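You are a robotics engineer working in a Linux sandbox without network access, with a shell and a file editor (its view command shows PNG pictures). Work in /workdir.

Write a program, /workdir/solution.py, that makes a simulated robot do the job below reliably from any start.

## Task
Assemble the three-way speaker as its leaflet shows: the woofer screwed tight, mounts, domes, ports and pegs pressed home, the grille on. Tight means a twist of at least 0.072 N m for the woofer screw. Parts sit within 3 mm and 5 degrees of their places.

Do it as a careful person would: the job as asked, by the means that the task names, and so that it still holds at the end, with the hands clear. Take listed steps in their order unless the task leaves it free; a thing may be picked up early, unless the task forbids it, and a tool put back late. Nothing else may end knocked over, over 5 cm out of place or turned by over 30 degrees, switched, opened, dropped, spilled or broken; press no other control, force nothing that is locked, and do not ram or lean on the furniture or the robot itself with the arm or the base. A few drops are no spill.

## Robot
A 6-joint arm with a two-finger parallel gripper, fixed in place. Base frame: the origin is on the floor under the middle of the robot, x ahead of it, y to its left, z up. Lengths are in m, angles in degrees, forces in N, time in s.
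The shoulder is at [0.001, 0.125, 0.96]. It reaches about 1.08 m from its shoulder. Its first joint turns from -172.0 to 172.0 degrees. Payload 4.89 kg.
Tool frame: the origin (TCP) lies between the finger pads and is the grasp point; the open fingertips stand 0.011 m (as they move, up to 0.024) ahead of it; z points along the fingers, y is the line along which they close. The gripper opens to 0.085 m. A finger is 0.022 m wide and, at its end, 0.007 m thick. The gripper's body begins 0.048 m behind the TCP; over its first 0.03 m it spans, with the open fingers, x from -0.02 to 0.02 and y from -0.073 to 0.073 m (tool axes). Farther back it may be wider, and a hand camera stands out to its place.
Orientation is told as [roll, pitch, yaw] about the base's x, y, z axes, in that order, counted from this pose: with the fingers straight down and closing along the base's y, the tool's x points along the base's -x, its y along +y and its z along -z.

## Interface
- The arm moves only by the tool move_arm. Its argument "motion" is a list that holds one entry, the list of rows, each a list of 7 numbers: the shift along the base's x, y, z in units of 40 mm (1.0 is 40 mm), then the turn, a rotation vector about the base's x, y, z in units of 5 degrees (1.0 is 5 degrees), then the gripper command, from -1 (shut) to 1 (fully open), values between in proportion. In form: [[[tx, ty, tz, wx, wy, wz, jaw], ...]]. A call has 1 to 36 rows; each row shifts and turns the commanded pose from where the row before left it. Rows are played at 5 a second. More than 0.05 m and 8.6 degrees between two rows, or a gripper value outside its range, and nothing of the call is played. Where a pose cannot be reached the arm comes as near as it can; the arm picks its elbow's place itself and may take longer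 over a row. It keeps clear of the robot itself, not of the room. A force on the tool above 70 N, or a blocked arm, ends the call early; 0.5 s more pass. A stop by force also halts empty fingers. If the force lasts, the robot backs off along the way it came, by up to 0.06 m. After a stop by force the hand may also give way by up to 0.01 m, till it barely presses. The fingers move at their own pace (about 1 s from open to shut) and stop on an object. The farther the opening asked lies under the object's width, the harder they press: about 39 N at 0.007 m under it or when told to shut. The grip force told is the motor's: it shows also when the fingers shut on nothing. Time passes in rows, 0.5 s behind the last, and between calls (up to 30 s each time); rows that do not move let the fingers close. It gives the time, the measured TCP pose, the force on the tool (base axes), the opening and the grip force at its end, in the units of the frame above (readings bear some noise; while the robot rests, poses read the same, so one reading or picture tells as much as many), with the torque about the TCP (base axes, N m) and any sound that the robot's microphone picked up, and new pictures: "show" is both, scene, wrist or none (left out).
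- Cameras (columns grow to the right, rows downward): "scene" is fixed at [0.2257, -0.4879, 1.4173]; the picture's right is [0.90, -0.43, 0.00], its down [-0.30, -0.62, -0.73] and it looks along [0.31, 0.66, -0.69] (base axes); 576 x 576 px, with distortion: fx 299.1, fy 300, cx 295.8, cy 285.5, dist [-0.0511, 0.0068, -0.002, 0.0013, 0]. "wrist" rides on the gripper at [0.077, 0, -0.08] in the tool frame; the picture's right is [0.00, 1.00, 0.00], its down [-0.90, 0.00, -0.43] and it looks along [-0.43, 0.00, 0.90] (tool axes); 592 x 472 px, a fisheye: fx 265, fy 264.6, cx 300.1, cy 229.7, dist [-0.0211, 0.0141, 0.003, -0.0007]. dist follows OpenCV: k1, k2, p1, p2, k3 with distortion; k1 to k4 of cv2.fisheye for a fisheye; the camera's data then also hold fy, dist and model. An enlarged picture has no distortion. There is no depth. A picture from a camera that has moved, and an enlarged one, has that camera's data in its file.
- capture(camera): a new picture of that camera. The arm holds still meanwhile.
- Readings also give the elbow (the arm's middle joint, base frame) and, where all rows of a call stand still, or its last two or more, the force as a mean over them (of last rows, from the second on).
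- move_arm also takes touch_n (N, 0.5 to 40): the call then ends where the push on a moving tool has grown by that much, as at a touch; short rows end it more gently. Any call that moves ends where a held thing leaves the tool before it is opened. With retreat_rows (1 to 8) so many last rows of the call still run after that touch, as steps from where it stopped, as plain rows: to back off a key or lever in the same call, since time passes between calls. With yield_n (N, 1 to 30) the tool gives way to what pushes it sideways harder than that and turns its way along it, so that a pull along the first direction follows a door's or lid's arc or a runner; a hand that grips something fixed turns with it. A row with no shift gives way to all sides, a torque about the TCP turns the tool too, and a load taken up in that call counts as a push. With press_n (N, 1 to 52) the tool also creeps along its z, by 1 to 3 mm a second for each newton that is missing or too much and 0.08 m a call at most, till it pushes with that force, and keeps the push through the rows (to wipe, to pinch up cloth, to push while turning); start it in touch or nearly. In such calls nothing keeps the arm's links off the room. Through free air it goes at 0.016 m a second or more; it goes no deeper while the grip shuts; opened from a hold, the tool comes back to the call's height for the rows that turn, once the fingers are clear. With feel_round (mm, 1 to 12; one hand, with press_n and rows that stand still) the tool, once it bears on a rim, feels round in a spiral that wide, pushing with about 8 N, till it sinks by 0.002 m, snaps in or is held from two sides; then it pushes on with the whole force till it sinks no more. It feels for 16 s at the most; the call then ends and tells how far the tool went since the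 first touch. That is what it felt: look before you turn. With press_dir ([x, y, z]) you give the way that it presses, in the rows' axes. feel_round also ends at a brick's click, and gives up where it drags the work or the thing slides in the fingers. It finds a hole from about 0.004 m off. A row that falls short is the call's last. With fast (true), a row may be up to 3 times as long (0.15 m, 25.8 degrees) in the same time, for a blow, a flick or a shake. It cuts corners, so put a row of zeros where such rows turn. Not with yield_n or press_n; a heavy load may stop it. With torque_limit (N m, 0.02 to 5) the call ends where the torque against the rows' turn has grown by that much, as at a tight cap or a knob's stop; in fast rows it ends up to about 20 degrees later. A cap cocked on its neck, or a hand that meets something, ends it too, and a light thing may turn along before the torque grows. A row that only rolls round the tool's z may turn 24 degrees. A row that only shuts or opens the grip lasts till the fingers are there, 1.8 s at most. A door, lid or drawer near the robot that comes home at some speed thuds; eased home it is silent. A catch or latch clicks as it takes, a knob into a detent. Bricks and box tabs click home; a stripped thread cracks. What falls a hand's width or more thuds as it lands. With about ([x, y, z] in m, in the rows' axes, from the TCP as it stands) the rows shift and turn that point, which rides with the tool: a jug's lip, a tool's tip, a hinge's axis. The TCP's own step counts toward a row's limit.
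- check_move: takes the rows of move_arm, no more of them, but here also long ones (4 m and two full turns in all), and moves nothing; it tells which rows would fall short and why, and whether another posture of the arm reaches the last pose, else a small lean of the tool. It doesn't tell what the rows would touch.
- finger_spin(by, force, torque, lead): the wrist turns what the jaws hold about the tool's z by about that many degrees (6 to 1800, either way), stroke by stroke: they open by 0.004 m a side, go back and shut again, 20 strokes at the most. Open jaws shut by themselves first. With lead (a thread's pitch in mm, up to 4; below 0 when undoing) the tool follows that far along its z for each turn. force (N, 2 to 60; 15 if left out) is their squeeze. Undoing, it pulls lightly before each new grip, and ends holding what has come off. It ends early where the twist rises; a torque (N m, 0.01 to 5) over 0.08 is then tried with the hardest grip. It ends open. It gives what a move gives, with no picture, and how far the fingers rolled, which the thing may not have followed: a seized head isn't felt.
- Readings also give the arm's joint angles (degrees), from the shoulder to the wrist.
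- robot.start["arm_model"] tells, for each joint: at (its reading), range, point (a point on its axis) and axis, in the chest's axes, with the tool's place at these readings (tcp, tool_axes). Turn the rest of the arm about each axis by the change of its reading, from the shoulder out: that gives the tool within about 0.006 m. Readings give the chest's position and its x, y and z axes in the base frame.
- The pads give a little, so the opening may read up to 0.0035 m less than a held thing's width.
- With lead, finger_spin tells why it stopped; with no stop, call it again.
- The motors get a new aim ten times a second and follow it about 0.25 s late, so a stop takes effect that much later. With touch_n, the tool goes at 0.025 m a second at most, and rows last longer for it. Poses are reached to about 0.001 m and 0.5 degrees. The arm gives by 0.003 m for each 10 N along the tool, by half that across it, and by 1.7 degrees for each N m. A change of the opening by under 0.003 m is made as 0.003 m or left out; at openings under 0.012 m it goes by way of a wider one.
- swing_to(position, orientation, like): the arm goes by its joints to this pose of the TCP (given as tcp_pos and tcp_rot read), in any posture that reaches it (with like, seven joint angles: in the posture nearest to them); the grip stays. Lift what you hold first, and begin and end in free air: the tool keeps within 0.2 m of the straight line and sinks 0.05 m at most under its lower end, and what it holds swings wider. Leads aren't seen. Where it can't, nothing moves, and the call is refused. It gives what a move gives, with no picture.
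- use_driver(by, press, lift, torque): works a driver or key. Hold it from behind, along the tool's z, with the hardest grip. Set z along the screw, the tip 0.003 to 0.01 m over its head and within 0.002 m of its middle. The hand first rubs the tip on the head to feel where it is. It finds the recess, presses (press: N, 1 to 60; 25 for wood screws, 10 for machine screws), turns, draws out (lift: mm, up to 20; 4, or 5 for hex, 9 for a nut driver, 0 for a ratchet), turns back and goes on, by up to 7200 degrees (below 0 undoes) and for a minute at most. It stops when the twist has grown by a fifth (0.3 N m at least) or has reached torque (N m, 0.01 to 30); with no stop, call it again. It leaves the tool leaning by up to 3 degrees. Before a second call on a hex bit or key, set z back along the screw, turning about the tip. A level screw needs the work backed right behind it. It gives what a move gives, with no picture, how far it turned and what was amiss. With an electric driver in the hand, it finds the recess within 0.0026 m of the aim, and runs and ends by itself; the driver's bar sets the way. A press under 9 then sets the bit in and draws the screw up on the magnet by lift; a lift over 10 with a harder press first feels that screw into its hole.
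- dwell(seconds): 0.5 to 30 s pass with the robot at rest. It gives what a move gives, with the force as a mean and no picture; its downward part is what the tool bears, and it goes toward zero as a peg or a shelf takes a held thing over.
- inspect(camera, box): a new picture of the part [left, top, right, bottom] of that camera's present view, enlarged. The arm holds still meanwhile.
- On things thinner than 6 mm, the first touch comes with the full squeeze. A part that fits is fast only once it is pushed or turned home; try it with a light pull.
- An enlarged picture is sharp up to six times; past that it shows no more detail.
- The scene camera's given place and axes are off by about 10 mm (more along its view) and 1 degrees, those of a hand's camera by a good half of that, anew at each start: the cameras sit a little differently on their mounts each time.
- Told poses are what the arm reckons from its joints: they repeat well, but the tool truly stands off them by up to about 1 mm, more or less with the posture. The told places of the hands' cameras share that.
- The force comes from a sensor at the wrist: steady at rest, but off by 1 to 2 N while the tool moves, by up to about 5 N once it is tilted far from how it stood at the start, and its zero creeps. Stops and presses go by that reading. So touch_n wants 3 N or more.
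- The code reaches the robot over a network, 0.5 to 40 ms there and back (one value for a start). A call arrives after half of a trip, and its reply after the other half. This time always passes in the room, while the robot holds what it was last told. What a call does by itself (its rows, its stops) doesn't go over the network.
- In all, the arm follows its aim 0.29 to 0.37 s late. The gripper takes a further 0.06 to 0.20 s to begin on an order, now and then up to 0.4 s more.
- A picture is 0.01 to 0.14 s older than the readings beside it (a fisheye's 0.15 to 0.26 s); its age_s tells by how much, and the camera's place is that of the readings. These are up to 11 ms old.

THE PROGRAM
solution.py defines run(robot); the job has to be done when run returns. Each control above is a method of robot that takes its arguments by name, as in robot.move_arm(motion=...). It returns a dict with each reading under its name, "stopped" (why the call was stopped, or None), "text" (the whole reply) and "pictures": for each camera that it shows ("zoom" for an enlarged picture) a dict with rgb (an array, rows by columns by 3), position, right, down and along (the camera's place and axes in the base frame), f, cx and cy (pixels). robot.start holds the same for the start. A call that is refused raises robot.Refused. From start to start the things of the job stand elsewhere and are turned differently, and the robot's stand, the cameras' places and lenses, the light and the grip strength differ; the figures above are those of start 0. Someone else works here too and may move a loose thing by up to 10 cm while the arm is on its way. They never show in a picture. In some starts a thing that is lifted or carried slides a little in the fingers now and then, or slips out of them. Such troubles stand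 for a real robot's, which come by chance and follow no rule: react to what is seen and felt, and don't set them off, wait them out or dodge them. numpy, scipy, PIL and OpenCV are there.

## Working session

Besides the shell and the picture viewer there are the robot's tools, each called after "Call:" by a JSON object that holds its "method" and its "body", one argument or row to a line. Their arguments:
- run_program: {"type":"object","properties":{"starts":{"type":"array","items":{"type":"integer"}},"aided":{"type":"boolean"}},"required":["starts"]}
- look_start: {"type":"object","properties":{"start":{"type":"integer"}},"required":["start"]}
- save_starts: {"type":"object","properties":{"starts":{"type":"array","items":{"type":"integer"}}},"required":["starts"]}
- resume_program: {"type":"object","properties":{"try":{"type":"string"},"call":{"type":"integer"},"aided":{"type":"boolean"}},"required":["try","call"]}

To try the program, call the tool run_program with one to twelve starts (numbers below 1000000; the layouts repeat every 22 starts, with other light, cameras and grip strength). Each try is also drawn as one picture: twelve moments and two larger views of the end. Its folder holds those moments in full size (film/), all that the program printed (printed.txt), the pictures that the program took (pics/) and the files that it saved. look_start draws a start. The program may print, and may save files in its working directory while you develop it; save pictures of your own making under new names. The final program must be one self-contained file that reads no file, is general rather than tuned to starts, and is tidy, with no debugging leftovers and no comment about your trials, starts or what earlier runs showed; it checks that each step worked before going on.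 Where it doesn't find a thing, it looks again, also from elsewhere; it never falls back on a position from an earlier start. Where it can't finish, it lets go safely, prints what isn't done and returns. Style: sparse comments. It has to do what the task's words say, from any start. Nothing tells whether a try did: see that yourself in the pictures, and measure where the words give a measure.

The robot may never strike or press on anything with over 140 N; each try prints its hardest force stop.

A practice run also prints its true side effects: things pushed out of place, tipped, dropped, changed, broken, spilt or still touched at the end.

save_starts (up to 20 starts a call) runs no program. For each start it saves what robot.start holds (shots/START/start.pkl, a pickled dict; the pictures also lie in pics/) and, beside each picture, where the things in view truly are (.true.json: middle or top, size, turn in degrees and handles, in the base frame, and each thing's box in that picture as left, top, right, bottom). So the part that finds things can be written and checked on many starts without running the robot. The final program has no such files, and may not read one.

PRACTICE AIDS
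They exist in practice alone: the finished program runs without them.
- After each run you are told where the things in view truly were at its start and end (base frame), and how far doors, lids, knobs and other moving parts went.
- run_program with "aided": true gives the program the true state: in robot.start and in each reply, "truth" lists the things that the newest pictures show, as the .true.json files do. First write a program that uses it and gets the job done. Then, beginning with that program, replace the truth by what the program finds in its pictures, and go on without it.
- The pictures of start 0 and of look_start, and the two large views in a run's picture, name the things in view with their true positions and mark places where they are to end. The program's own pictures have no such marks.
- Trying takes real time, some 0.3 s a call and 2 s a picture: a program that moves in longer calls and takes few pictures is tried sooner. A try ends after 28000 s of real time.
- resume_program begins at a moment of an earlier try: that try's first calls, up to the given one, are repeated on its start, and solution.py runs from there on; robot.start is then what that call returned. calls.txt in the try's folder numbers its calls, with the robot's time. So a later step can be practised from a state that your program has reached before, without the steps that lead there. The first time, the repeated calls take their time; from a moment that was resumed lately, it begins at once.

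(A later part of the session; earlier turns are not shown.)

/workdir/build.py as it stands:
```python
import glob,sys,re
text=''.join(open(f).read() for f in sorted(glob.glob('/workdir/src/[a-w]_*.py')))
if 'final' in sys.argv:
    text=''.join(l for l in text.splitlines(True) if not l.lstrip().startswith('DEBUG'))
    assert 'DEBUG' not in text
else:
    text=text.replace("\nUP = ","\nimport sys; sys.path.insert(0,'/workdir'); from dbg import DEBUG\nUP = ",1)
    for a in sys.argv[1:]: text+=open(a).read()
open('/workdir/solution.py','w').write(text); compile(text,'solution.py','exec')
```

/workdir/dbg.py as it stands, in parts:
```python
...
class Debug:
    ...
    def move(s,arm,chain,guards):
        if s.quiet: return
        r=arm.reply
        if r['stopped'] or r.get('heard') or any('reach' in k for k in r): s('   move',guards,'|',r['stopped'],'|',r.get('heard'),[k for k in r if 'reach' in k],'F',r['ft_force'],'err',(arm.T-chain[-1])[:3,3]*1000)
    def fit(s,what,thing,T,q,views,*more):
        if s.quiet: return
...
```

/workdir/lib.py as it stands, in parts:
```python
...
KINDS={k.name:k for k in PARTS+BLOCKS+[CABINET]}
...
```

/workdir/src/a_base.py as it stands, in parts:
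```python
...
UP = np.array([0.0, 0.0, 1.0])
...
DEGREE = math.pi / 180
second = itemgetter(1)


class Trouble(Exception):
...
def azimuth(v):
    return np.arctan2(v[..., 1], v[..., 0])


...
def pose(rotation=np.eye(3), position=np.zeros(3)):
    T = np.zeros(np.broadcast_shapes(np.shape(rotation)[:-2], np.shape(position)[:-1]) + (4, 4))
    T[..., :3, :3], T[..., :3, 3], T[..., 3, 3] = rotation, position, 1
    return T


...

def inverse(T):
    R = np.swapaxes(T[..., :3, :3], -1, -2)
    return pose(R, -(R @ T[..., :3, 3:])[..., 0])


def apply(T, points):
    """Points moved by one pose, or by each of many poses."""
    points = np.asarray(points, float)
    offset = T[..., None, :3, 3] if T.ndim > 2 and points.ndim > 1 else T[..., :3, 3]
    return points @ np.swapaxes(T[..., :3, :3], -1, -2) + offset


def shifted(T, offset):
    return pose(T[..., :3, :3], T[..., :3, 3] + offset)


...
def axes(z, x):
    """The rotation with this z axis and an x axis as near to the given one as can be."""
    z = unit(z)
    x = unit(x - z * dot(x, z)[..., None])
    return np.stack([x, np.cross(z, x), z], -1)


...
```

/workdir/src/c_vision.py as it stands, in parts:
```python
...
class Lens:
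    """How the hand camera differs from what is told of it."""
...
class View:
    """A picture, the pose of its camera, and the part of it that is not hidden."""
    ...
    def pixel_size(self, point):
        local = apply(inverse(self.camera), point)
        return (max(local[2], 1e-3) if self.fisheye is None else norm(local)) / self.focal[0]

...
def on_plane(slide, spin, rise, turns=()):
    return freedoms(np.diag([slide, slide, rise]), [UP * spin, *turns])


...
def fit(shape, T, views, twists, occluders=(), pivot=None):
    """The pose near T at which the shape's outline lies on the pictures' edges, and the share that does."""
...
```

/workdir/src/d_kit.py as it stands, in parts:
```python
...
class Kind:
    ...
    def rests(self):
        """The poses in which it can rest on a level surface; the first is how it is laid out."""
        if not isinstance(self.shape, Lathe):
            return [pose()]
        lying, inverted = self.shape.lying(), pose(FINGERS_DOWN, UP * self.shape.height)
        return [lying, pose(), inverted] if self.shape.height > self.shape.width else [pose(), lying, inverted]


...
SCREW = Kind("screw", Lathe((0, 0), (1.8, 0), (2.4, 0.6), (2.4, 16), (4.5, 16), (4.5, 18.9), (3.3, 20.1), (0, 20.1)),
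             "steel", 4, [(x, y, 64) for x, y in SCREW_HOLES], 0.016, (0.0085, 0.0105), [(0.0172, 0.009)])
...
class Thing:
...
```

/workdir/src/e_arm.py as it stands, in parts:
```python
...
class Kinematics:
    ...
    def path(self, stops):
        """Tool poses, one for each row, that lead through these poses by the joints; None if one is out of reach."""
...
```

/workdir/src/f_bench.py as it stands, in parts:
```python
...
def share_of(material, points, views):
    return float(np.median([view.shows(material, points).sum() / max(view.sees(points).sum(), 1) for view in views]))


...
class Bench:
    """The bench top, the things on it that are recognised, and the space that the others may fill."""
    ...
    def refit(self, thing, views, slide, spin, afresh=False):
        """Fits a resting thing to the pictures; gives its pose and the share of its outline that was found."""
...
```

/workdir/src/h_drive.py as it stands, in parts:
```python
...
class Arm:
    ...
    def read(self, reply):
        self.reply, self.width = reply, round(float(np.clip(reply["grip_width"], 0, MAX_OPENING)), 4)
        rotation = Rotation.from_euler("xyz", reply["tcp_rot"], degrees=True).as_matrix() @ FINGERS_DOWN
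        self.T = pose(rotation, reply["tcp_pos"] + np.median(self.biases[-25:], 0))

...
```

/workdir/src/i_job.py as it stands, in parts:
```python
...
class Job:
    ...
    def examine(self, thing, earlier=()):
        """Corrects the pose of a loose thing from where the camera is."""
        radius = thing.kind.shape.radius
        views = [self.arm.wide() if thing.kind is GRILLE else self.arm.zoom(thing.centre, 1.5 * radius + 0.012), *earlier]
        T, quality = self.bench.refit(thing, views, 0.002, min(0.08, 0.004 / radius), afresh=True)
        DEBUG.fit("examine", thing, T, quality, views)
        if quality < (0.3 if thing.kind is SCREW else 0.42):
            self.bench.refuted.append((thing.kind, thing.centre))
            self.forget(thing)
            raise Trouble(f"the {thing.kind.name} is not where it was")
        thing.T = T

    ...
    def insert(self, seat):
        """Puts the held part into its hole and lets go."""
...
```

```bash
cd /workdir; cut -c1-220 runs/025_start34/log.txt | grep -v cand | sed -n 2,200p; 
```

```text
 111.0   142    move {'touch_n': 4} | stopped in row 11: the force on the tool changed by as much as was asked; the commanded pose now lies on the row's line, as far along as the tool got | None [] F [-0.2, -0.2, 1.3] er
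 112.3   144 height -0.001195 [0. 0. 0.] [ 0.   -0.01  0.  ] 0.9997
 112.3   144 ===== woofer seated
 112.3   144 plan woofer direct True cost 0.06/0.19 grasp 0.00 w 20/31 lean 6>6 r 0.91>0.71 z 752.3
 116.9   146    #1 examine woofer q 0.92 d [0.64 0.24 0.  ] rot [0.   0.   0.01]
 122.6   148 grip woofer width 0.02 miss [-0.51  0.1  -0.47] left 0 air 44.84
 127.3   152    #2 regauge woofer q 0.86 d [-0.01  0.05  0.09] rot [ 0.2  -0.19  0.17]
 127.3   152    #3 register cabinet q 0.98 d [0.35 0.   0.2 ] rot [ 0.    0.   -0.06]
 128.4   154    #4 regauge woofer q 0.83 d [ 0.02  0.01 -0.1 ] rot [-0.04 -0.12 -0.03]
 128.4   154    #5 register cabinet q 0.97 d [-0.25  0.2  -0.18] rot [0.   0.   0.03]
 132.2   157    #6 regauge woofer q 0.83 d [-0.03 -0.04  0.02] rot [ 0.05  0.07 -0.  ]
 132.2   157    #7 register cabinet q 0.95 d [-0.11 -0.18 -0.13] rot [0.   0.   0.01]
 135.4   159 insert woofer left 0 of 43.5 off [ 0.83 -0.52 -0.55] [0.1, 0.4, -2.2]
 138.1   161    #8 register cabinet q 0.93 d [0.16 0.03 0.3 ] rot [0.   0.   0.01]
 138.1   161    #9 sight woofer q 0.96 d [ 0.34 -0.55 -2.27] rot [0.23 0.05 0.15] [-0.17 -0.49 -0.27]
 138.1   161 woofer holes 1.108
 138.1   162 plan woofer direct True cost 0.02/0.02 grasp 0.00 w 20/31 lean 0>0 r 0.71>0.71 z 752.5
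 140.3   163    #10 examine woofer q 0.93 d [-0.15  0.04 -0.  ] rot [-0.  0.  0.]
 145.7   166 grip woofer width 0.02 miss [-0.27  0.19  0.14] left 0 air 78.46
 148.3   169    #11 regauge woofer q 0.78 d [ 0.05  0.05 -0.39] rot [ 0.14 -0.04 -0.28]
 148.3   169    #12 register cabinet q 0.98 d [-0.1   0.06 -0.05] rot [ 0.    0.   -0.01]
 149.5   170    #13 regauge woofer q 0.77 d [-0.03 -0.04 -0.05] rot [-0.02 -0.05 -0.02]
 149.5   170    #14 register cabinet q 0.99 d [-0.09 -0.2   0.06] rot [ 0.  0. -0.]
 153.2   173    #15 regauge woofer q 0.97 d [0.08 0.06 0.02] rot [0.1  0.04 0.  ]
 153.2   173    #16 register cabinet q 0.93 d [ 0.23  0.09 -0.29] rot [0.   0.   0.02]
 156.4   174 insert woofer left 0 of 43.5 off [-0.34  0.52 -0.21] [-0.1, 0.2, -2.9]
 158.9   177    #17 register cabinet q 0.93 d [-0.04  0.01 -0.24] rot [0. 0. 0.]
 158.9   177    #18 sight woofer q 0.96 d [-0.21  0.62 -2.43] rot [0.07 0.02 0.01] [ 0.42  0.55 -0.43]
 158.9   177 woofer holes 0.7337
 158.9   177 checkpoint 19
 158.9   177 ===== screw 1 set in
 158.9   177 plan screw direct True cost 2.49/2.97 grasp 1.10 w 9/20 lean 67>15 r 0.61>0.73 z 792.0
 167.5   181    #19 examine screw q 0.45 d [-0.55  0.57 -0.  ] rot [-0.  -0.  -4.5]
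 173.4   183 grip screw width 0.0087 miss [-0.8   0.11  0.44] left 0 air 0.5931
 180.1   190    #20 regauge screw q 0.83 d [-0.32 -0.67  0.46] rot [-2.06  0.22 -0.03]
 180.1   190    #21 register woofer q 0.92 d [-0.16 -0.27  0.24] rot [-0.   -0.   -0.02]
 181.4   193    #22 regauge screw q 0.82 d [-0.03  0.   -0.01] rot [-0.08  0.23 -0.  ]
 181.4   193    #23 register woofer q 0.88 d [-0.07  0.01  0.04] rot [0.   0.   0.04]
 184.4   195 insert screw left 0 of 7.5 off [0.51 0.21 0.1 ] [-0.4, 0.5, 0.1]
 186.4   197    #24 register woofer q 0.85 d [0.13 0.2  0.28] rot [-0.    0.    0.01]
 186.4   197    #25 sight screw q 0.82 d [0.06 0.1  0.37] rot [-0.62  0.54  0.  ] [-0.02  0.02  4.87]
 186.4   198 checkpoint 18
 186.4   198 ===== screw 2 set in
 186.4   199 plan screw direct True cost 2.30/3.18 grasp 1.10 w 9/20 lean 60>22 r 0.74>0.66 z 792.6
 195.1   203    #26 examine screw q 0.35 d [ 0.79 -0.47 -0.  ] rot [ 0.    0.   -1.09]
 200.8   206 grip screw width 0.0087 miss [-0.25 -0.05  0.46] left 0 air 0.59
 207.1   212    #27 regauge screw q 0.66 d [-0.12  0.9   0.18] rot [ 2.85 -1.86  0.02]
 207.1   212    #28 register woofer q 0.8 d [ 0.15  0.25 -0.1 ] rot [-0.    0.    0.02]
 208.4   215    #29 regauge screw q 0.84 d [ 0.35 -0.23 -0.09] rot [ 1.03 -0.93  0.02]
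 208.4   215    #30 register woofer q 0.89 d [-0.51  0.29 -0.22] rot [ 0.  0. -0.]
 211.3   218 insert screw left 0 of 7.5 off [ 0.87 -0.48 -0.09] [-0.3, -1.0, 0.8]
 213.4   220    #31 register woofer q 0.81 d [ 0.47 -0.46  0.08] rot [ 0.   -0.    0.07]
 213.4   220    #32 sight screw q 0.85 d [-0.04 -0.05  0.29] rot [ 0.34 -0.3   0.  ] [ 0.01 -0.01  4.79]
 213.4   220 checkpoint 17
 213.4   220 ===== screw 3 set in
 213.4   222 plan screw direct False cost 0.59/3.19 grasp 0.55 w 9/20 lean 0>0 r 0.55>0.59 z 723.6
 217.7   224    #33 examine screw q 0.44 d [-0.11  0.28 -0.  ] rot [-0.    0.    6.84]
 222.2   225    move {'touch_n': 4} | stopped in row 10: the force on the tool changed by as much as was asked; the commanded pose now lies on the row's line, as far along as the tool got | None [] F [-0.2, 0.1, 0.4] err
 223.6   226 grip screw width 0.0087 miss [-0.25 -0.07  0.2 ] left 1.287 air 0.1981
 232.8   233 plan screw direct True cost 1.96/2.86 grasp 0.50 w 9/20 lean 67>15 r 0.59>0.69 z 792.3
 240.3   236    #34 examine screw q 0.33 d [-0.21 -0.4   0.  ] rot [ 0.    0.   -0.75]
 246.0   239 grip screw width 0.0087 miss [-0.44  0.48  0.9 ] left 0 air 0.324
 255.9   247    #35 regauge screw q 0.78 d [-0.19  0.35  0.02] rot [2.69 1.63 0.02]
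 255.9   247    #36 register woofer q 0.69 d [ 0.26 -2.13 -0.88] rot [ 0.   -0.   -0.07]
 257.2   250    #37 regauge screw q 0.88 d [-0.03  0.18  0.04] rot [1.11 0.51 0.01]
 257.2   250    #38 register woofer q 0.57 d [-0.39 -0.08  0.07] rot [ 0.    0.   -0.02]
 260.1   252 insert screw left 0 of 7.5 off [ 0.3   0.02 -0.18] [-0.1, -1.1, 0.3]
 262.2   255    #39 register woofer q 0.61 d [-0.09  0.1   0.31] rot [-0.   -0.   -0.02]
 262.2   255    #40 sight screw q 0.76 d [0.05 0.21 2.73] rot [-0.76  0.53  0.  ] [0.11 0.1  7.2 ]
 262.2   255 checkpoint 16
 262.2   255 ===== screw 4 set in
 262.2   256 plan screw direct False cost 0.39/3.03 grasp 0.25 w 9/20 lean 0>0 r 0.76>0.59 z 723.6
 268.0   259    #41 examine screw q 0.35 d [ 0.01  0.49 -0.  ] rot [ 0.   -0.   18.13]
 268.0   260 plan screw direct False cost 0.29/2.99 grasp 0.25 w 9/20 lean 0>0 r 0.76>0.59 z 723.6
 271.5   262    #42 examine screw q 0.35 d [ 0.47 -0.33  0.  ] rot [ 0.    0.   -0.42]
 277.5   264 grip screw width 0.0087 miss [-0.58 -0.07  0.22] left 0 air 0.1978
 287.9   272    move {'touch_n': 4} | stopped in row 9: the force on the tool changed by as much as was asked; the commanded pose now lies on the row's line, as far along as the tool got | None [] F [-0.5, 0.4, 0.7] err 
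 290.1   273 plan screw direct True cost 1.78/2.70 grasp 0.50 w 9/20 lean 67>15 r 0.59>0.76 z 791.8
 294.6   275    #43 examine screw q 0.38 d [ 0.93 -1.29 -0.  ] rot [ 0.   -0.   -2.49]
 299.2   277    move {'touch_n': 4} | stopped in row 10: the force on the tool changed by as much as was asked; the commanded pose now lies on the row's line, as far along as the tool got | None [] F [0.4, -3.7, 4.2] err
 300.4   277 grip screw width 0.0087 miss [-0.25  0.08  0.25] left 0.742 air 0.324
 307.1   283    #44 regauge screw q 0.85 d [-0.35 -0.11 -0.18] rot [-2.2   3.22 -0.05]
 307.1   283    #45 register woofer q 0.83 d [-0.46  1.57  0.53] rot [-0.   -0.    0.01]
 308.4   286    #46 regauge screw q 0.83 d [ 0.    0.21 -0.09] rot [ 0.39 -0.33  0.01]
 308.4   286    #47 register woofer q 0.91 d [0.07 0.44 0.14] rot [-0.   -0.   -0.05]
 310.9   288    move {'touch_n': 6} | stopped in row 8: the force on the tool changed by as much as was asked; the commanded pose now lies on the row's line, as far along as the tool got | None [] F [0.6, 0.7, 0.6] err [
 310.9   288 insert screw left 9.041 of 7.537 off [ 0.07 -0.65  9.04] [0.6, 0.7, 0.6]
 310.9   289    #48 regauge screw q 0.86 d [ 0.04 -0.01  0.01] rot [-0.05 -0.38  0.  ]
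 310.9   290    #49 register woofer q 0.85 d [ 0.38 -0.18  0.3 ] rot [ 0.    0.   -0.08]
 310.9   290 rim 2.421 [ 2.01  2.24 13.42]
 312.3   292    #50 regauge screw q 0.8 d [-0.06  0.05 -0.  ] rot [-0.17  0.04 -0.  ]
 312.3   292    #51 register woofer q 0.6 d [ 0.1  -0.47  0.16] rot [ 0.   -0.   -0.11]
 315.4   295    move {'touch_n': 6} | stopped in row 11: the force on the tool changed by as much as was asked; the commanded pose now lies on the row's line, as far along as the tool got | None [] F [0.0, 0.7, 0.4] err 
 315.4   295 insert screw left 21.28 of 7.537 off [-0.36  0.33 21.28] [0.0, 0.7, 0.4]
 315.4   296    #52 regauge screw q 0.71 d [ 0.13  0.14 -0.11] rot [ 0.58 -0.52  0.01]
 315.4   296    #53 register woofer q 0.38 d [ 0.04 -0.53  0.15] rot [-0.    0.   -0.09]
 315.4   296    #54 register woofer q 0.42 d [ 0.2  -0.69  0.03] rot [ 0.    0.   -0.34]
```

```bash
cd /workdir; cat > show.py <<'EOF'
import sys,glob,cv2,numpy as np
d=sorted(glob.glob(f'/workdir/runs/*_start{sys.argv[1]}'))[-1] if not sys.argv[1].startswith('r') else sys.argv[1]
ims=[cv2.imread(f'{d}/f{int(n):03d}.jpg') for n in sys.argv[2:]]
H=int(450 if len(ims)>2 else 592); ims=[cv2.resize(i,None,fx=H/i.shape[0],fy=H/i.shape[0],interpolation=cv2.INTER_AREA)[:H] for i in ims]
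rows=[[]]
for i in ims:
    if sum(x.shape[1] for x in rows[-1])+i.shape[1]>1900: rows.append([])
    rows[-1].append(i)
rows=[np.hstack(r) for r in rows]; W=max(r.shape[1] for r in rows)
cv2.imwrite('/workdir/v/a.png',np.vstack([cv2.copyMakeBorder(r,0,0,0,W-r.shape[1],0) for r in rows]))
EOF
python3 show.py 34 43 44 45 48 52 53; grep move runs/025_start34/log.txt | cut -c1-40,170-300; cut -c1-150 runs/025_start28/log.txt | grep -v cand | tail -42
```

```text
 111.0   142    move {'touch_n': 4} | stng as the tool got | None [] F [-0.2, -0.2, 1.3] err [-0.17 -0.51  3.85]
 222.2   225    move {'touch_n': 4} | stng as the tool got | None [] F [-0.2, 0.1, 0.4] err [0.25 0.04 1.29]
 287.9   272    move {'touch_n': 4} | stg as the tool got | None [] F [-0.5, 0.4, 0.7] err [0.1  0.15 0.6 ]
 299.2   277    move {'touch_n': 4} | stng as the tool got | None [] F [0.4, -3.7, 4.2] err [0.13 0.09 0.74]
 310.9   288    move {'touch_n': 6} | stg as the tool got | None [] F [0.6, 0.7, 0.6] err [ 0.07 -0.65  9.04]
 315.4   295    move {'touch_n': 6} | stng as the tool got | None [] F [0.0, 0.7, 0.4] err [-0.36  0.33 21.28]
 134.7   161 woofer holes 0.577
 134.7   161 checkpoint 19
 134.7   161 ===== screw 1 set in
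 134.7   163 plan screw direct True cost 2.45/3.27 grasp 1.10 w 9/20 lean 67>15 r 0.72>0.87 z 791.6
 144.0   167    #10 examine screw q 0.35 d [-0.13 -0.2  -0.  ] rot [ 0.    0.   -3.68]
 148.7   168    move {'touch_n': 4} | stopped in row 10: the force on the tool changed by as much as was asked; the commanded pose now lies on the row
 149.9   169 grip screw width 0.0094 miss [-0.38  0.19  0.64] left 1.378 air 0.5931
 160.7   177    #11 regauge screw q 0.75 d [-0.31  0.08 -0.06] rot [ 1.85  1.94 -0.02]
 160.7   177    #12 register woofer q 0.93 d [-1.03 -0.55 -0.2 ] rot [-0.    0.   -0.03]
 162.1   180    #13 regauge screw q 0.75 d [0.15 0.03 0.02] rot [ 0.34 -1.43  0.  ]
 162.1   180    #14 register woofer q 0.93 d [0.   0.04 0.04] rot [ 0. -0. -0.]
 165.0   182 insert screw left 0 of 7.5 off [ 0.23  0.21 -0.35] [-0.1, 0.3, 0.3]
 167.3   184    #15 register woofer q 0.92 d [ 0.18  0.02 -0.4 ] rot [-0.   -0.   -0.04]
 167.3   184    #16 sight screw q 0.85 d [0.17 0.06 0.12] rot [-0.27  0.82 -0.  ] [0.01 0.03 4.62]
 167.3   184 checkpoint 18
 167.3   184 ===== screw 2 set in
 167.3   185 plan screw direct True cost 2.66/3.14 grasp 1.10 w 9/20 lean 67>15 r 0.70>0.85 z 791.0
 178.1   190    #17 examine screw q 0.4 d [ 1.5  -0.41  0.  ] rot [ 0.   -0.    6.14]
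 184.2   192 grip screw width 0.0086 miss [-0.31 -0.3   0.01] left 0 air 0.5933
 191.2   199    #18 regauge screw q 0.77 d [ 0.22 -0.42  0.3 ] rot [-1.75 -0.95 -0.01]
 191.2   199    #19 register woofer q 0.88 d [ 1.05 -0.81  0.6 ] rot [-0.    0.    0.03]
 192.5   201    #20 regauge screw q 0.69 d [-0.18  0.12 -0.24] rot [0.17 0.01 0.  ]
 192.5   202    #21 register woofer q 0.95 d [ 0.06 -0.12 -0.13] rot [-0.    0.    0.02]
 195.5   203 insert screw left 0 of 7.5 off [-0.75  0.13 -0.03] [0.3, 0.4, -0.1]
 197.6   206    #22 register woofer q 0.9 d [0.02 0.04 0.05] rot [-0.    0.    0.03]
 197.6   206    #23 sight screw q 0.82 d [-0.04  0.18  0.28] rot [-1.12  0.41  0.  ] [-0.08 -0.08  4.79]
 197.6   206 checkpoint 17
 197.6   206 ===== screw 3 set in
 197.6   207 plan screw direct False cost 0.77/3.04 grasp 0.55 w 9/20 lean 0>0 r 0.65>0.61 z 722.3
 202.8   210    #24 examine screw q 0.42 d [-0.33  2.27  0.  ] rot [ 0.    0.   -2.75]
 207.2   212    move {'touch_n': 4} | stopped in row 10: the force on the tool changed by as much as was asked; the commanded pose now lies on the row
 208.4   213 grip screw width 0.0086 miss [-0.47  0.34  0.2 ] left 1.687 air 0.1982
 216.7   219    move {'touch_n': 4} | stopped in row 9: the force on the tool changed by as much as was asked; the commanded pose now lies on the row'
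 219.2   220 plan screw direct True cost 1.90/2.56 grasp 0.50 w 9/20 lean 67>15 r 0.61>0.78 z 791.5
 226.3   223    #25 examine screw q 0.43 d [ 0.56 -0.36 -0.  ] rot [ 0.    0.   -2.53]
 230.5   225    move {'touch_n': 4} | stopped in row 9: the force on the tool changed by as much as was asked; the commanded pose now lies on the row'
 231.8   225 grip screw width 0.0086 miss [ 0.03 -0.09 -0.07] left 2.125 air -0.05848
 238.5   232    #26 regauge screw q 0.81 d [0.66 0.08 0.53] rot [ 1.03 -1.96  0.02]
 238.5   232    #27 register woofer q 0.59 d [-2.4   0.83 -0.94] rot [-0.    0.   -0.05]
 239.9   234    #28 regauge screw q 0.81 d [-0.06 -0.02 -0.02] rot [ 0.15  0.32 -0.  ]
 239.9   234    #29 register woofer q 0.35 d [-0.04 -0.17  0.04] rot [-0.    0.   -0.01]
 239.9   234    #30 register woofer q 0.35 d [-0.19  0.23  0.08] rot [-0.    0.    0.25]
```

View /workdir/v/a.png

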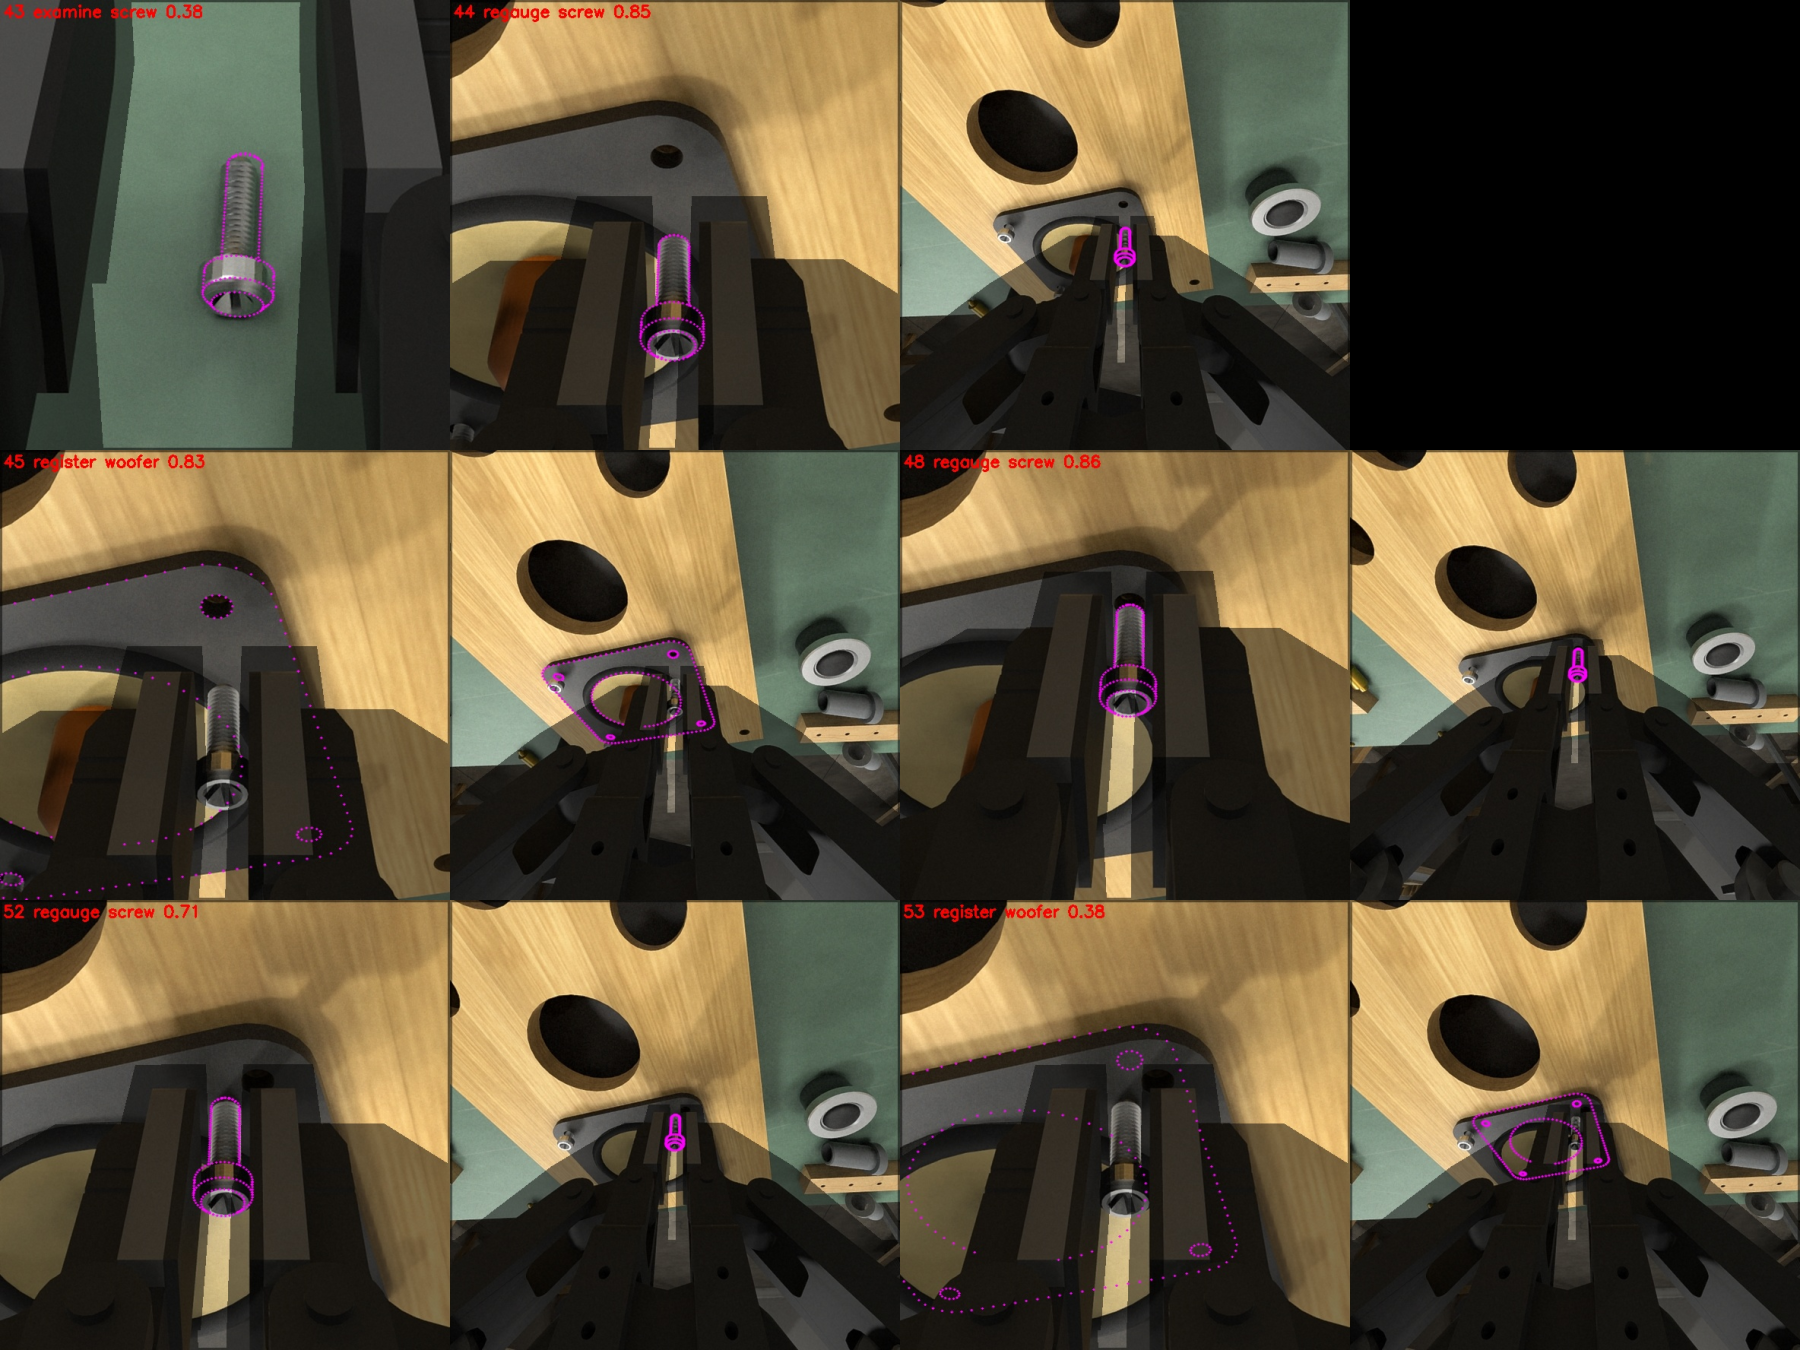

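```bash
cd /workdir; ls runs/025_start34 | head -8; grep -n "rim\|insert screw" runs/025_start34/log.txt; tail -22 runs/025_start34/calls.txt | cut -c1-700; python3 - <<'EOF'
import sys; sys.path.insert(0,'/workdir')
from lib import *
for n in (44,46,48,50,52):
    d=pickle.load(open(f'/workdir/runs/025_start34/f{n:03d}.pkl','rb'))
    C=d['things'][0][1]
    print(n,apply(inverse(C),d['T'][:3,3])*1000,d['tool'][:3,3]*1000,C[:3,3]*1000, [ (k,apply(inverse(C),T[:3,3])*1000) for k,T,s in d['things'] if k=='woofer'])
EOF
```

```text
calls.txt
f001.jpg
f001.pkl
f002.jpg
f002.pkl
f003.jpg
f004.jpg
f004.pkl
121: 184.4   195 insert screw left 0 of 7.5 off [0.51 0.21 0.1 ] [-0.4, 0.5, 0.1]
133: 211.3   218 insert screw left 0 of 7.5 off [ 0.87 -0.48 -0.09] [-0.3, -1.0, 0.8]
149: 260.1   252 insert screw left 0 of 7.5 off [ 0.3   0.02 -0.18] [-0.1, -1.1, 0.3]
169: 310.9   288 insert screw left 9.041 of 7.537 off [ 0.07 -0.65  9.04] [0.6, 0.7, 0.6]
172: 310.9   290 rim 2.421 [ 2.01  2.24 13.42]
176: 315.4   295 insert screw left 21.28 of 7.537 off [-0.36  0.33 21.28] [0.0, 0.7, 0.4]
171 290.1 s move_arm
172 294.6 s move_arm
173 294.6 s inspect
174 299.2 s move_arm
175 300.4 s move_arm
176 301.6 s move_arm
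177 307.1 s move_arm
178 307.1 s inspect
179 307.2 s inspect
180 308.4 s move_arm
181 308.4 s inspect
182 308.5 s inspect
183 310.9 s move_arm
184 311.0 s inspect
185 311.0 s inspect
186 312.3 s move_arm
187 312.3 s inspect
188 312.4 s inspect
189 315.4 s move_arm
190 315.4 s inspect
191 315.4 s inspect
192 316.8 s move_arm
44 [-25.9797 -36.3499  97.9433] [720.8228 393.4442 851.9858] [695.7518 427.326  719.3246] [('woofer', array([-61.5321,   0.5494,  32.0506]))]
46 [-23.9287 -36.2918  83.6211] [719.552  395.1449 839.0608] [695.2582 428.8639 719.8707] [('woofer', array([-61.3606,   0.5589,  31.9855]))]
48 [-24.9154 -36.4321  80.1095] [719.3975 394.0924 836.1139] [695.272  429.0872 720.0938] [('woofer', array([-60.51  ,   0.6051,  31.6622]))]
50 [-22.8438 -34.7237  79.2247] [719.5126 394.2082 837.9823] [695.1881 427.9524 720.7933] [('woofer', array([-56.4316,   0.8172,  30.0938]))]
52 [-16.6804 -23.7791  66.2628] [712.8055 395.5873 835.9779] [692.8544 423.1813 722.8687] [('woofer', array([-39.8224,   1.4879,  23.3428]))]
```

```bash
cd /workdir; python3 - <<'EOF'
def sub(f,a,b,n=1):
    t=open(f).read(); assert t.count(a)>=1,(f,a); open(f,'w').write(t.replace(a,b) if n==0 else t.replace(a,b,n))
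f='src/a_base.py'
sub(f,'''def inverse(T):
    R = np.swapaxes(T[..., :3, :3], -1, -2)
    return pose(R, -(R @ T[..., :3, 3:])[..., 0])


''','')
sub(f,"second = itemgetter(1)\n","second = itemgetter(1)\ninverse = np.linalg.inv\n")
sub(f,"np.stack([x, np.cross(z, x), z], -1)","np.stack(np.broadcast_arrays(x, np.cross(z, x), z), -1)")
EOF
cat > sub.py <<'EOF'
def sub(f,a,b,n=1):
    f='/workdir/src/'+f if '/' not in f else f
    t=open(f).read(); assert t.count(a)>=1,(f,a); open(f,'w').write(t.replace(a,b) if n==0 else t.replace(a,b,n))
def between(f,a,b,new):
    f='/workdir/src/'+f if '/' not in f else f
    t=open(f).read(); i=t.index(a); j=t.index(b,i+1) if b else len(t); open(f,'w').write(t[:i]+new+t[j:])
EOF
python3 - <<'EOF'
import cv2,numpy as np
ims=[cv2.resize(cv2.imread(f'/workdir/runs/025_start{s}/f{n:03d}.jpg'),(450,450)) for s,n in [(34,19),(34,26),(34,33),(34,34),(34,41),(34,42),(28,10),(28,17),(28,24),(28,25),(28,16),(34,40)]]
ims=[i for i in ims]
cv2.imwrite('/workdir/v/a.png',np.vstack([np.hstack(ims[i:i+4]) for i in (0,4,8)]))
EOF
```

```text
(no output)
```

View /workdir/v/a.png

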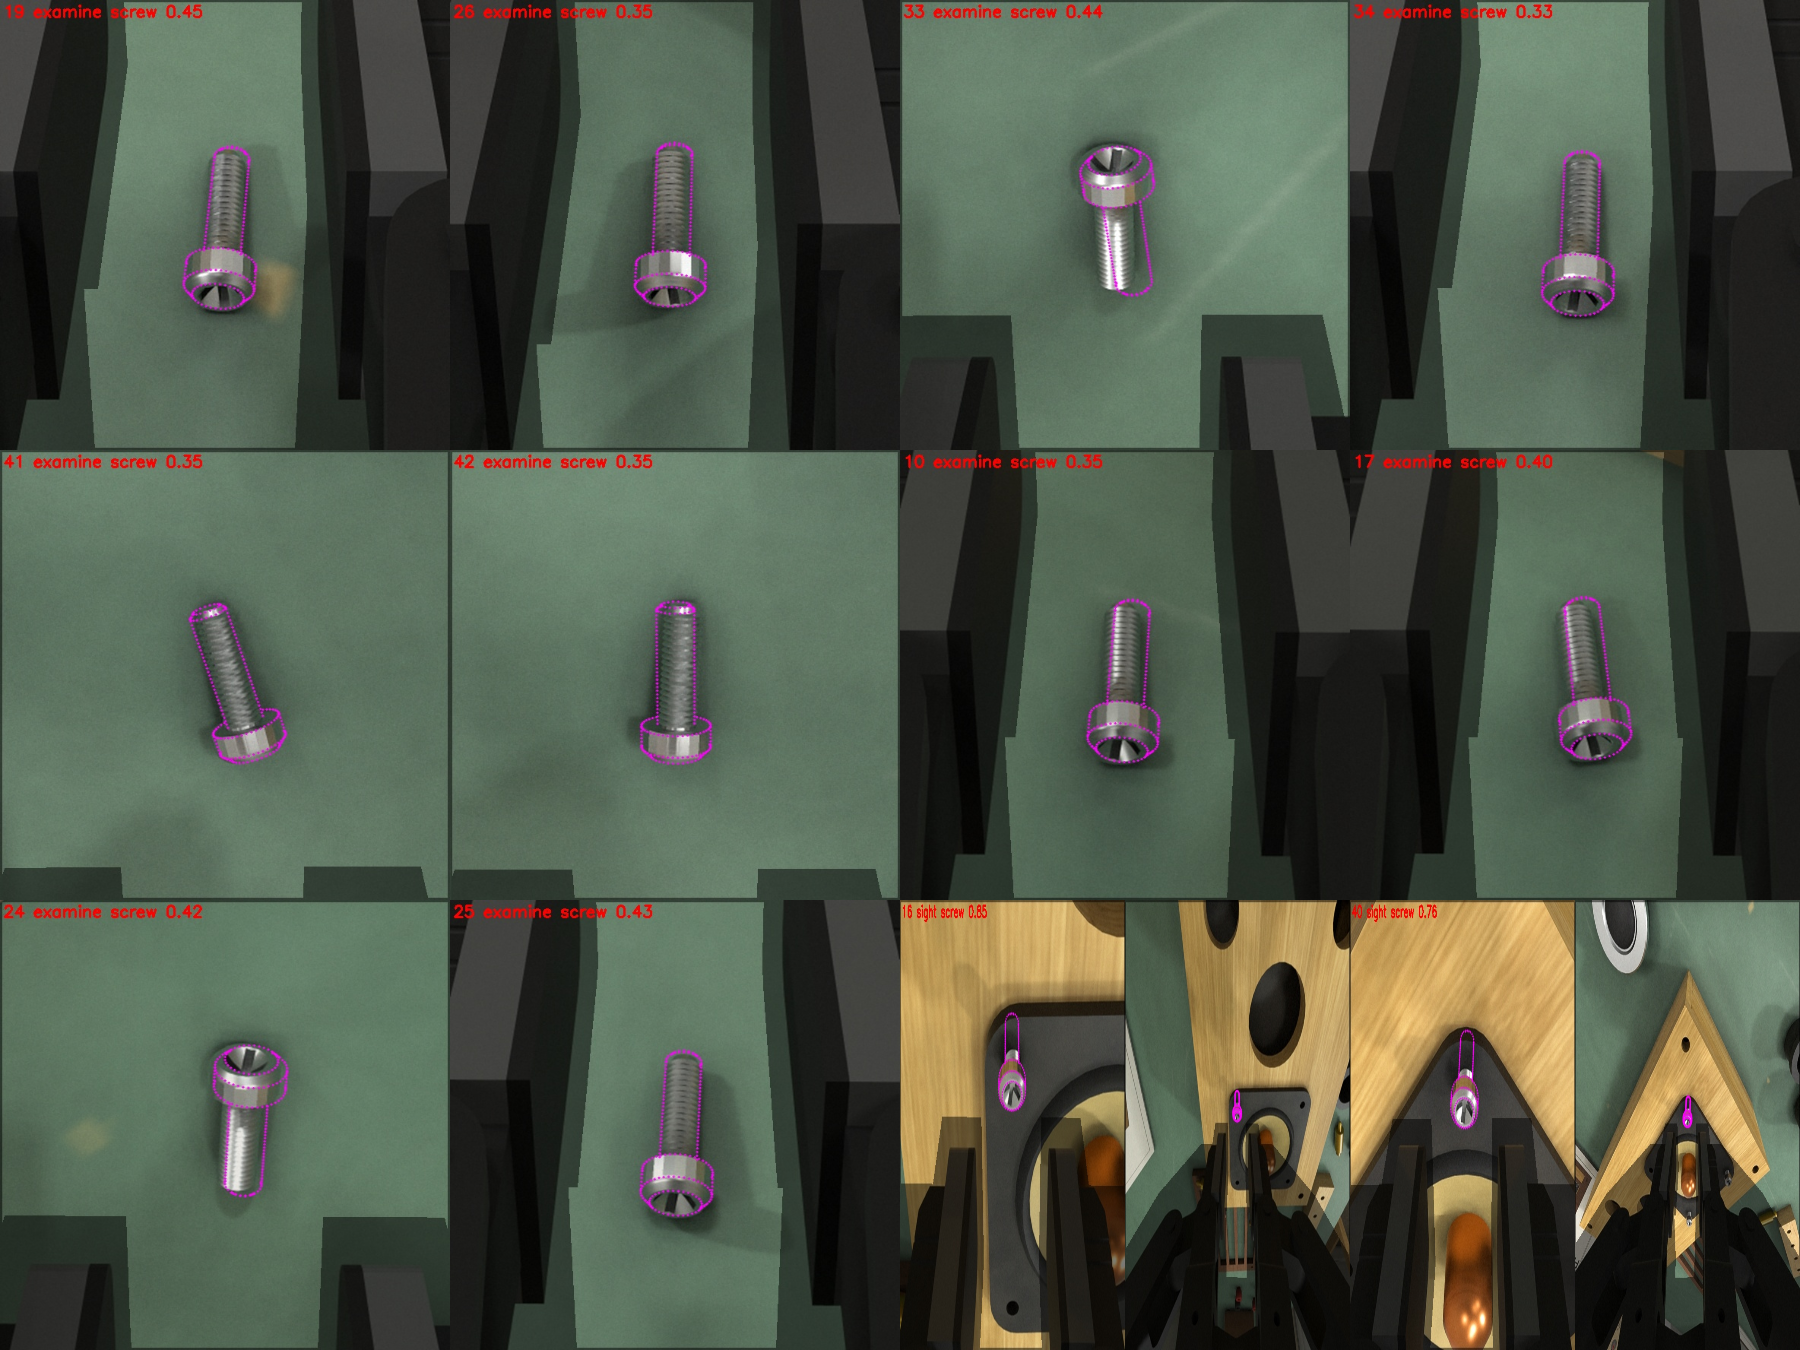

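```bash
cd /workdir; cat >> lib.py <<'EOF'
def load_fit(run,n,scale=1):
    d=pickle.load(open(f'{run}/f{n:03d}.pkl','rb')); lens=Lens(*d['lens']); views=[]
    for png,told,focal,centre,fisheye,clear in d['views']:
        rgb=cv2.imdecode(png,1); clear=np.unpackbits(clear)[:rgb.shape[0]*rgb.shape[1]].reshape(rgb.shape[:2])
        if scale!=1: rgb=cv2.resize(rgb,None,fx=scale,fy=scale,interpolation=cv2.INTER_AREA); clear=cv2.resize(clear,rgb.shape[1::-1],interpolation=cv2.INTER_NEAREST)
        v=View.__new__(View); v.rgb,v.lens,v.told,v.focal,v.centre,v.fisheye,v.clear,v.slopes,v.colours=rgb,lens,told,focal*scale,(centre+.5)*scale-.5,fisheye,clear,{},{}
        views.append(v)
    b=Bench.__new__(Bench); b.things=[Thing(KINDS[k],T,np.zeros(3) if s else None) for k,T,s in d['things']]; b.cabinet=b.things[0]; b.top=b.cabinet.T[2,3]
    t=Thing(KINDS[d['kind']],d['T0']); b.things.append(t)
    return d,b,t,views
EOF
cat > t37.py <<'EOF'
from lib import *
ims=[]
for s,n in [(34,19),(34,26),(34,33),(34,34),(34,41),(34,42),(28,10),(28,17),(28,24),(28,25)]:
    out=[]
    for sc in (1,.6,.4,.28):
        d,b,t,views=load_fit(f'runs/025_start{s}',n,sc); b.top=t.T[2,3]-SCREW.rests[0][2,3]
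        T,q=b.refit(t,views,.002,.08,afresh=True); t.T=T
        like=share_of('steel',t.skin,views); 
        t2=Thing(SCREW,shifted(T,T[:3,1]*.009+T[:3,2]*.015)); _,q2=fit(SCREW.shape,t2.T,views,on_plane(.001,.08,1e-6))
        out.append(f'{q:.2f}/{q2:.2f} {azimuth(T[:3,2])/DEGREE:6.1f} {((apply(T,UP*.018)-apply(d["T"],UP*.018))[:2]*1000).round(1)}')
    print(s,n,views[0].rgb.shape,round(views[0].pixel_size(t.centre)*1000*sc,3),' | '.join(out),round(like,2))
EOF
python3 t37.py
```

```text
34 19 (166, 166, 3) 0.101 0.45/0.14 -116.9 [ 0. -0.] | 0.47/0.20 -114.4 [ 0.6 -0.5] | 0.49/0.19 -112.0 [ 0.1 -0.1] | 0.48/0.20 -115.0 [ 0.5 -0.3] 0.63
34 26 (166, 166, 3) 0.1 0.35/0.04   75.1 [-0.  0.] | 0.40/0.00   77.5 [-0.5  0.2] | 0.40/0.00   77.0 [-0.5  0.2] | 0.43/0.00   76.9 [-0.6  0.2] 0.6
34 33 (166, 166, 3) 0.098 0.44/0.00 -155.6 [-0.  0.] | 0.41/0.00 -160.8 [-0.2  0.2] | 0.41/0.00 -161.1 [-0.2  0.2] | 0.46/0.00 -161.3 [-0.1  0.1] 0.59
34 34 (166, 166, 3) 0.1 0.33/0.07 -113.7 [ 0. -0.] | 0.37/0.06 -111.4 [-0.1  0.1] | 0.34/0.05 -113.9 [-0.6  0.3] | 0.43/0.00 -114.2 [-0.6  0.4] 0.56
34 41 (166, 166, 3) 0.098 0.35/0.00   41.3 [-0.  0.] | 0.34/0.02   38.4 [ 0.9 -1. ] | 0.35/0.00   38.7 [ 1. -1.] | 0.42/0.00   38.8 [ 0.9 -1.1] 0.54
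34 42 (166, 166, 3) 0.098 0.35/0.01   40.8 [-0.  0.] | 0.35/0.01   39.6 [ 0.3 -0.4] | 0.36/0.00   39.8 [ 0.3 -0.4] | 0.40/0.00   37.1 [-0.5  0.9] 0.57
28 10 (166, 166, 3) 0.101 0.35/0.04 -112.4 [0. 0.] | 0.40/0.04 -109.7 [-1.   0.3] | 0.47/0.04 -109.5 [-1.1  0.2] | 0.43/0.00 -109.1 [-1.   0.2] 0.63
28 17 (166, 166, 3) 0.101 0.40/0.01 -104.6 [0. 0.] | 0.46/0.06 -103.5 [-1.4  0.3] | 0.44/0.04 -103.6 [-1.4  0.3] | 0.42/0.00 -103.8 [-0.1 -0. ] 0.63
28 24 (166, 166, 3) 0.097 0.42/0.00 -175.9 [-0. -0.] | 0.42/0.00 -176.2 [ 0.1 -1.2] | 0.39/0.00 -176.3 [ 0.1 -0.1] | 0.40/0.00 -175.9 [ 0.1 -0.3] 0.65
28 25 (166, 166, 3) 0.1 0.43/0.04  -68.0 [ 0. -0.] | 0.44/0.03  -66.9 [-0.  -0.1] | 0.39/0.00  -67.4 [0.7 0. ] | 0.41/0.00  -70.2 [-0.7 -0.6] 0.62
```

```bash
cd /workdir; python3 - <<'EOF'
from sub import *
sub('/workdir/dbg.py',"        r=arm.reply\n","        r=arm.reply\n        with open('moves.pkl','ab') as f: pickle.dump(dict(t=r['time'],chain=chain,T=arm.T,stop=r['stopped'],guards=guards,F=r['ft_force'],M=r['moment'],q=r['joint angles'],w=r['grip_width']),f)\n")
sub('/workdir/dbg.py',"r['stopped'],'|',r.get('heard'),[k for k in r if 'reach' in k]","(r['stopped'] or '').split(';')[0].replace('the force on the tool changed by as much as was asked','touch'),'|',r.get('heard') or '',*[k for k in r if 'reach' in k]")
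sub('i_job.py',"        if quality < (0.3 if thing.kind is SCREW else 0.42):\n            self.bench.refuted","        if quality < (0.24 if thing.kind is SCREW else 0.42):\n            self.bench.refuted")
EOF
python3 build.py
```

```text
(no output)
```

Call:
{"method": "run_program", "body": {
  "starts": [34,28]
}}

```text
start 34: the program ran to its end; ended at 790 s after 396 calls; force stops 0; side effects: none; picture: runs/026_start34/film.png
truly, at the start (base frame, m): three-way cabinet middle [0.697, 0.428, 0.758], turned 56.0 degrees; square woofer middle [0.92, 0.297, 0.753], turned -128.0 degrees; slatted grille middle [0.543, 0.673, 0.725], turned -47.0 degrees; woofer screw middle [0.552, 0.229, 0.723], turned -41.0 degrees; midrange mount middle [0.451, 0.335, 0.74], turned 141.0 degrees; dome midrange middle [0.76, 0.25, 0.739], turned -2.0 degrees; tweeter mount middle [0.513, 0.285, 0.735], turned 78.0 degrees; dome tweeter middle [0.833, 0.067, 0.734], turned 117.0 degrees; bass port middle [0.733, 0.158, 0.736], turned 127.0 degrees; bass port middle [0.69, 0.024, 0.736], turned -92.0 degrees; grille peg middle [0.226, 0.505, 0.727], turned 100.0 degrees; grille peg middle [0.441, 0.516, 0.727], turned -141.0 degrees; grille peg middle [0.527, 0.738, 0.737], turned -9.0 degrees; grille peg middle [0.355, 0.369, 0.727], turned -128.0 degrees; screw block middle [0.718, 0.095, 0.73], turned -45.0 degrees
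truly, at the end (base frame, m): three-way cabinet middle [0.696, 0.427, 0.758], turned 56.0 degrees; square woofer middle [0.661, 0.375, 0.785], turned -125.0 degrees; slatted grille middle [0.543, 0.673, 0.725], turned -47.0 degrees; woofer screw middle [0.713, 0.386, 0.794], turned 34.0 degrees; midrange mount middle [0.451, 0.335, 0.74], turned 141.0 degrees; dome midrange middle [0.76, 0.25, 0.739], turned -2.0 degrees; tweeter mount middle [0.513, 0.285, 0.735], turned 78.0 degrees; dome tweeter middle [0.833, 0.067, 0.734], turned 117.0 degrees; bass port middle [0.733, 0.158, 0.736], turned 127.0 degrees; bass port middle [0.69, 0.024, 0.736], turned -92.0 degrees; grille peg middle [0.226, 0.505, 0.727], turned 100.0 degrees; grille peg middle [0.441, 0.516, 0.727], turned -141.0 degrees; grille peg middle [0.527, 0.738, 0.737], turned -9.0 degrees; grille peg middle [0.355, 0.369, 0.727], turned -128.0 degrees; leaflet middle [0.894, 0.611, 0.853], turned -45.0 degrees; electric cross screwdriver middle [1.002, 0.156, 0.879], turned 49.0 degrees
truly, parts that move: way bar (green end pushed in: it drives in; red: o slides from -5 (shut) to 5 (open) mm: 5 at the start, 5 to 5 on the way, 5 at the end
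the screw does not go into its hole; trying again
the screw is not tight; trying again
the screw is not tight; trying again
the screw is not tight; trying again
the screw is not tight; trying again
the screw is not tight; trying again
the screw is not tight; trying again
the screw is not tight; trying again
the screw is not tight; trying again
the screw is not tight; trying again
the screw is not tight; trying again
the screw is not tight
Not done: screw 4 tight, midrange mount home, tweeter mount home, midrange dome home, tweeter dome home, port 1 home, port 2 home, peg 1 home, peg 2 home, peg 3 home, peg 4 home, grille home

start 28: the program ran to its end; ended at 306 s after 187 calls; force stops 0; side effects: none; picture: runs/026_start28/film.png
truly, at the start (base frame, m): three-way cabinet middle [0.749, 0.474, 0.758], turned -40.0 degrees; square woofer middle [0.926, 0.315, 0.753], turned -165.0 degrees; slatted grille middle [0.533, 0.726, 0.725], turned -39.0 degrees; midrange mount middle [0.346, 0.66, 0.74], turned 135.0 degrees; dome midrange middle [0.796, 0.25, 0.739], turned -43.0 degrees; tweeter mount middle [0.619, 0.404, 0.735], turned -4.0 degrees; dome tweeter middle [0.892, 0.154, 0.734], turned 134.0 degrees; bass port middle [0.498, 0.391, 0.736], turned 20.0 degrees; bass port middle [0.706, 0.279, 0.736], turned 63.0 degrees; grille peg middle [0.516, 0.643, 0.737], turned -146.0 degrees; grille peg middle [0.663, 0.68, 0.737], turned 177.0 degrees; grille peg middle [0.533, 0.43, 0.727], turned 160.0 degrees; grille peg middle [0.576, 0.318, 0.727], turned -156.0 degrees; peg block middle [0.424, 0.537, 0.73], turned -45.0 degrees; black terminal nut middle [0.276, 0.813, 0.73], turned -45.0 degrees; red terminal nut middle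 [0.226, 0.863, 0.73], turned -45.0 degrees
truly, at the end (base frame, m): three-way cabinet middle [0.749, 0.474, 0.758], turned -40.0 degrees; square woofer middle [0.701, 0.514, 0.785], turned -130.0 degrees; slatted grille middle [0.533, 0.726, 0.725], turned -39.0 degrees; woofer screw middle [0.754, 0.518, 0.799], turned -55.0 degrees; woofer screw middle [0.543, 0.524, 0.723], turned 33.0 degrees; woofer screw middle [0.662, 0.347, 0.723], turned -43.0 degrees; midrange mount middle [0.346, 0.66, 0.74], turned 135.0 degrees; dome midrange middle [0.796, 0.25, 0.739], turned -43.0 degrees; tweeter mount middle [0.619, 0.404, 0.735], turned -4.0 degrees; dome tweeter middle [0.892, 0.154, 0.734], turned 134.0 degrees; bass port middle [0.498, 0.391, 0.736], turned 20.0 degrees; bass port middle [0.706, 0.279, 0.736], turned 63.0 degrees; grille peg middle [0.516, 0.643, 0.737], turned -146.0 degrees; grille peg middle [0.663, 0.68, 0.737], turned 177.0 degrees; grille peg middle [0.533, 0.43, 0.727], turned 160.0 degrees; grille peg middle [0.576, 0.318, 0.727], turned -156.0 degrees
the cabinet was not where it had been; trying again
the cabinet was not where it had been; trying again
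the cabinet was not where it had been; trying again
the cabinet was not where it had been; trying again
the cabinet was not where it had been; trying again
the cabinet was not where it had been
Not done: screw 3 set in, screw 4 set in, screw 1 tight, screw 2 tight, screw 3 tight, screw 4 tight, midrange mount home, tweeter mount home, midrange dome home, tweeter dome home, port 1 home, port 2 home, peg 1 home, peg 2 home, peg 3 home, peg 4 home, grille home
```

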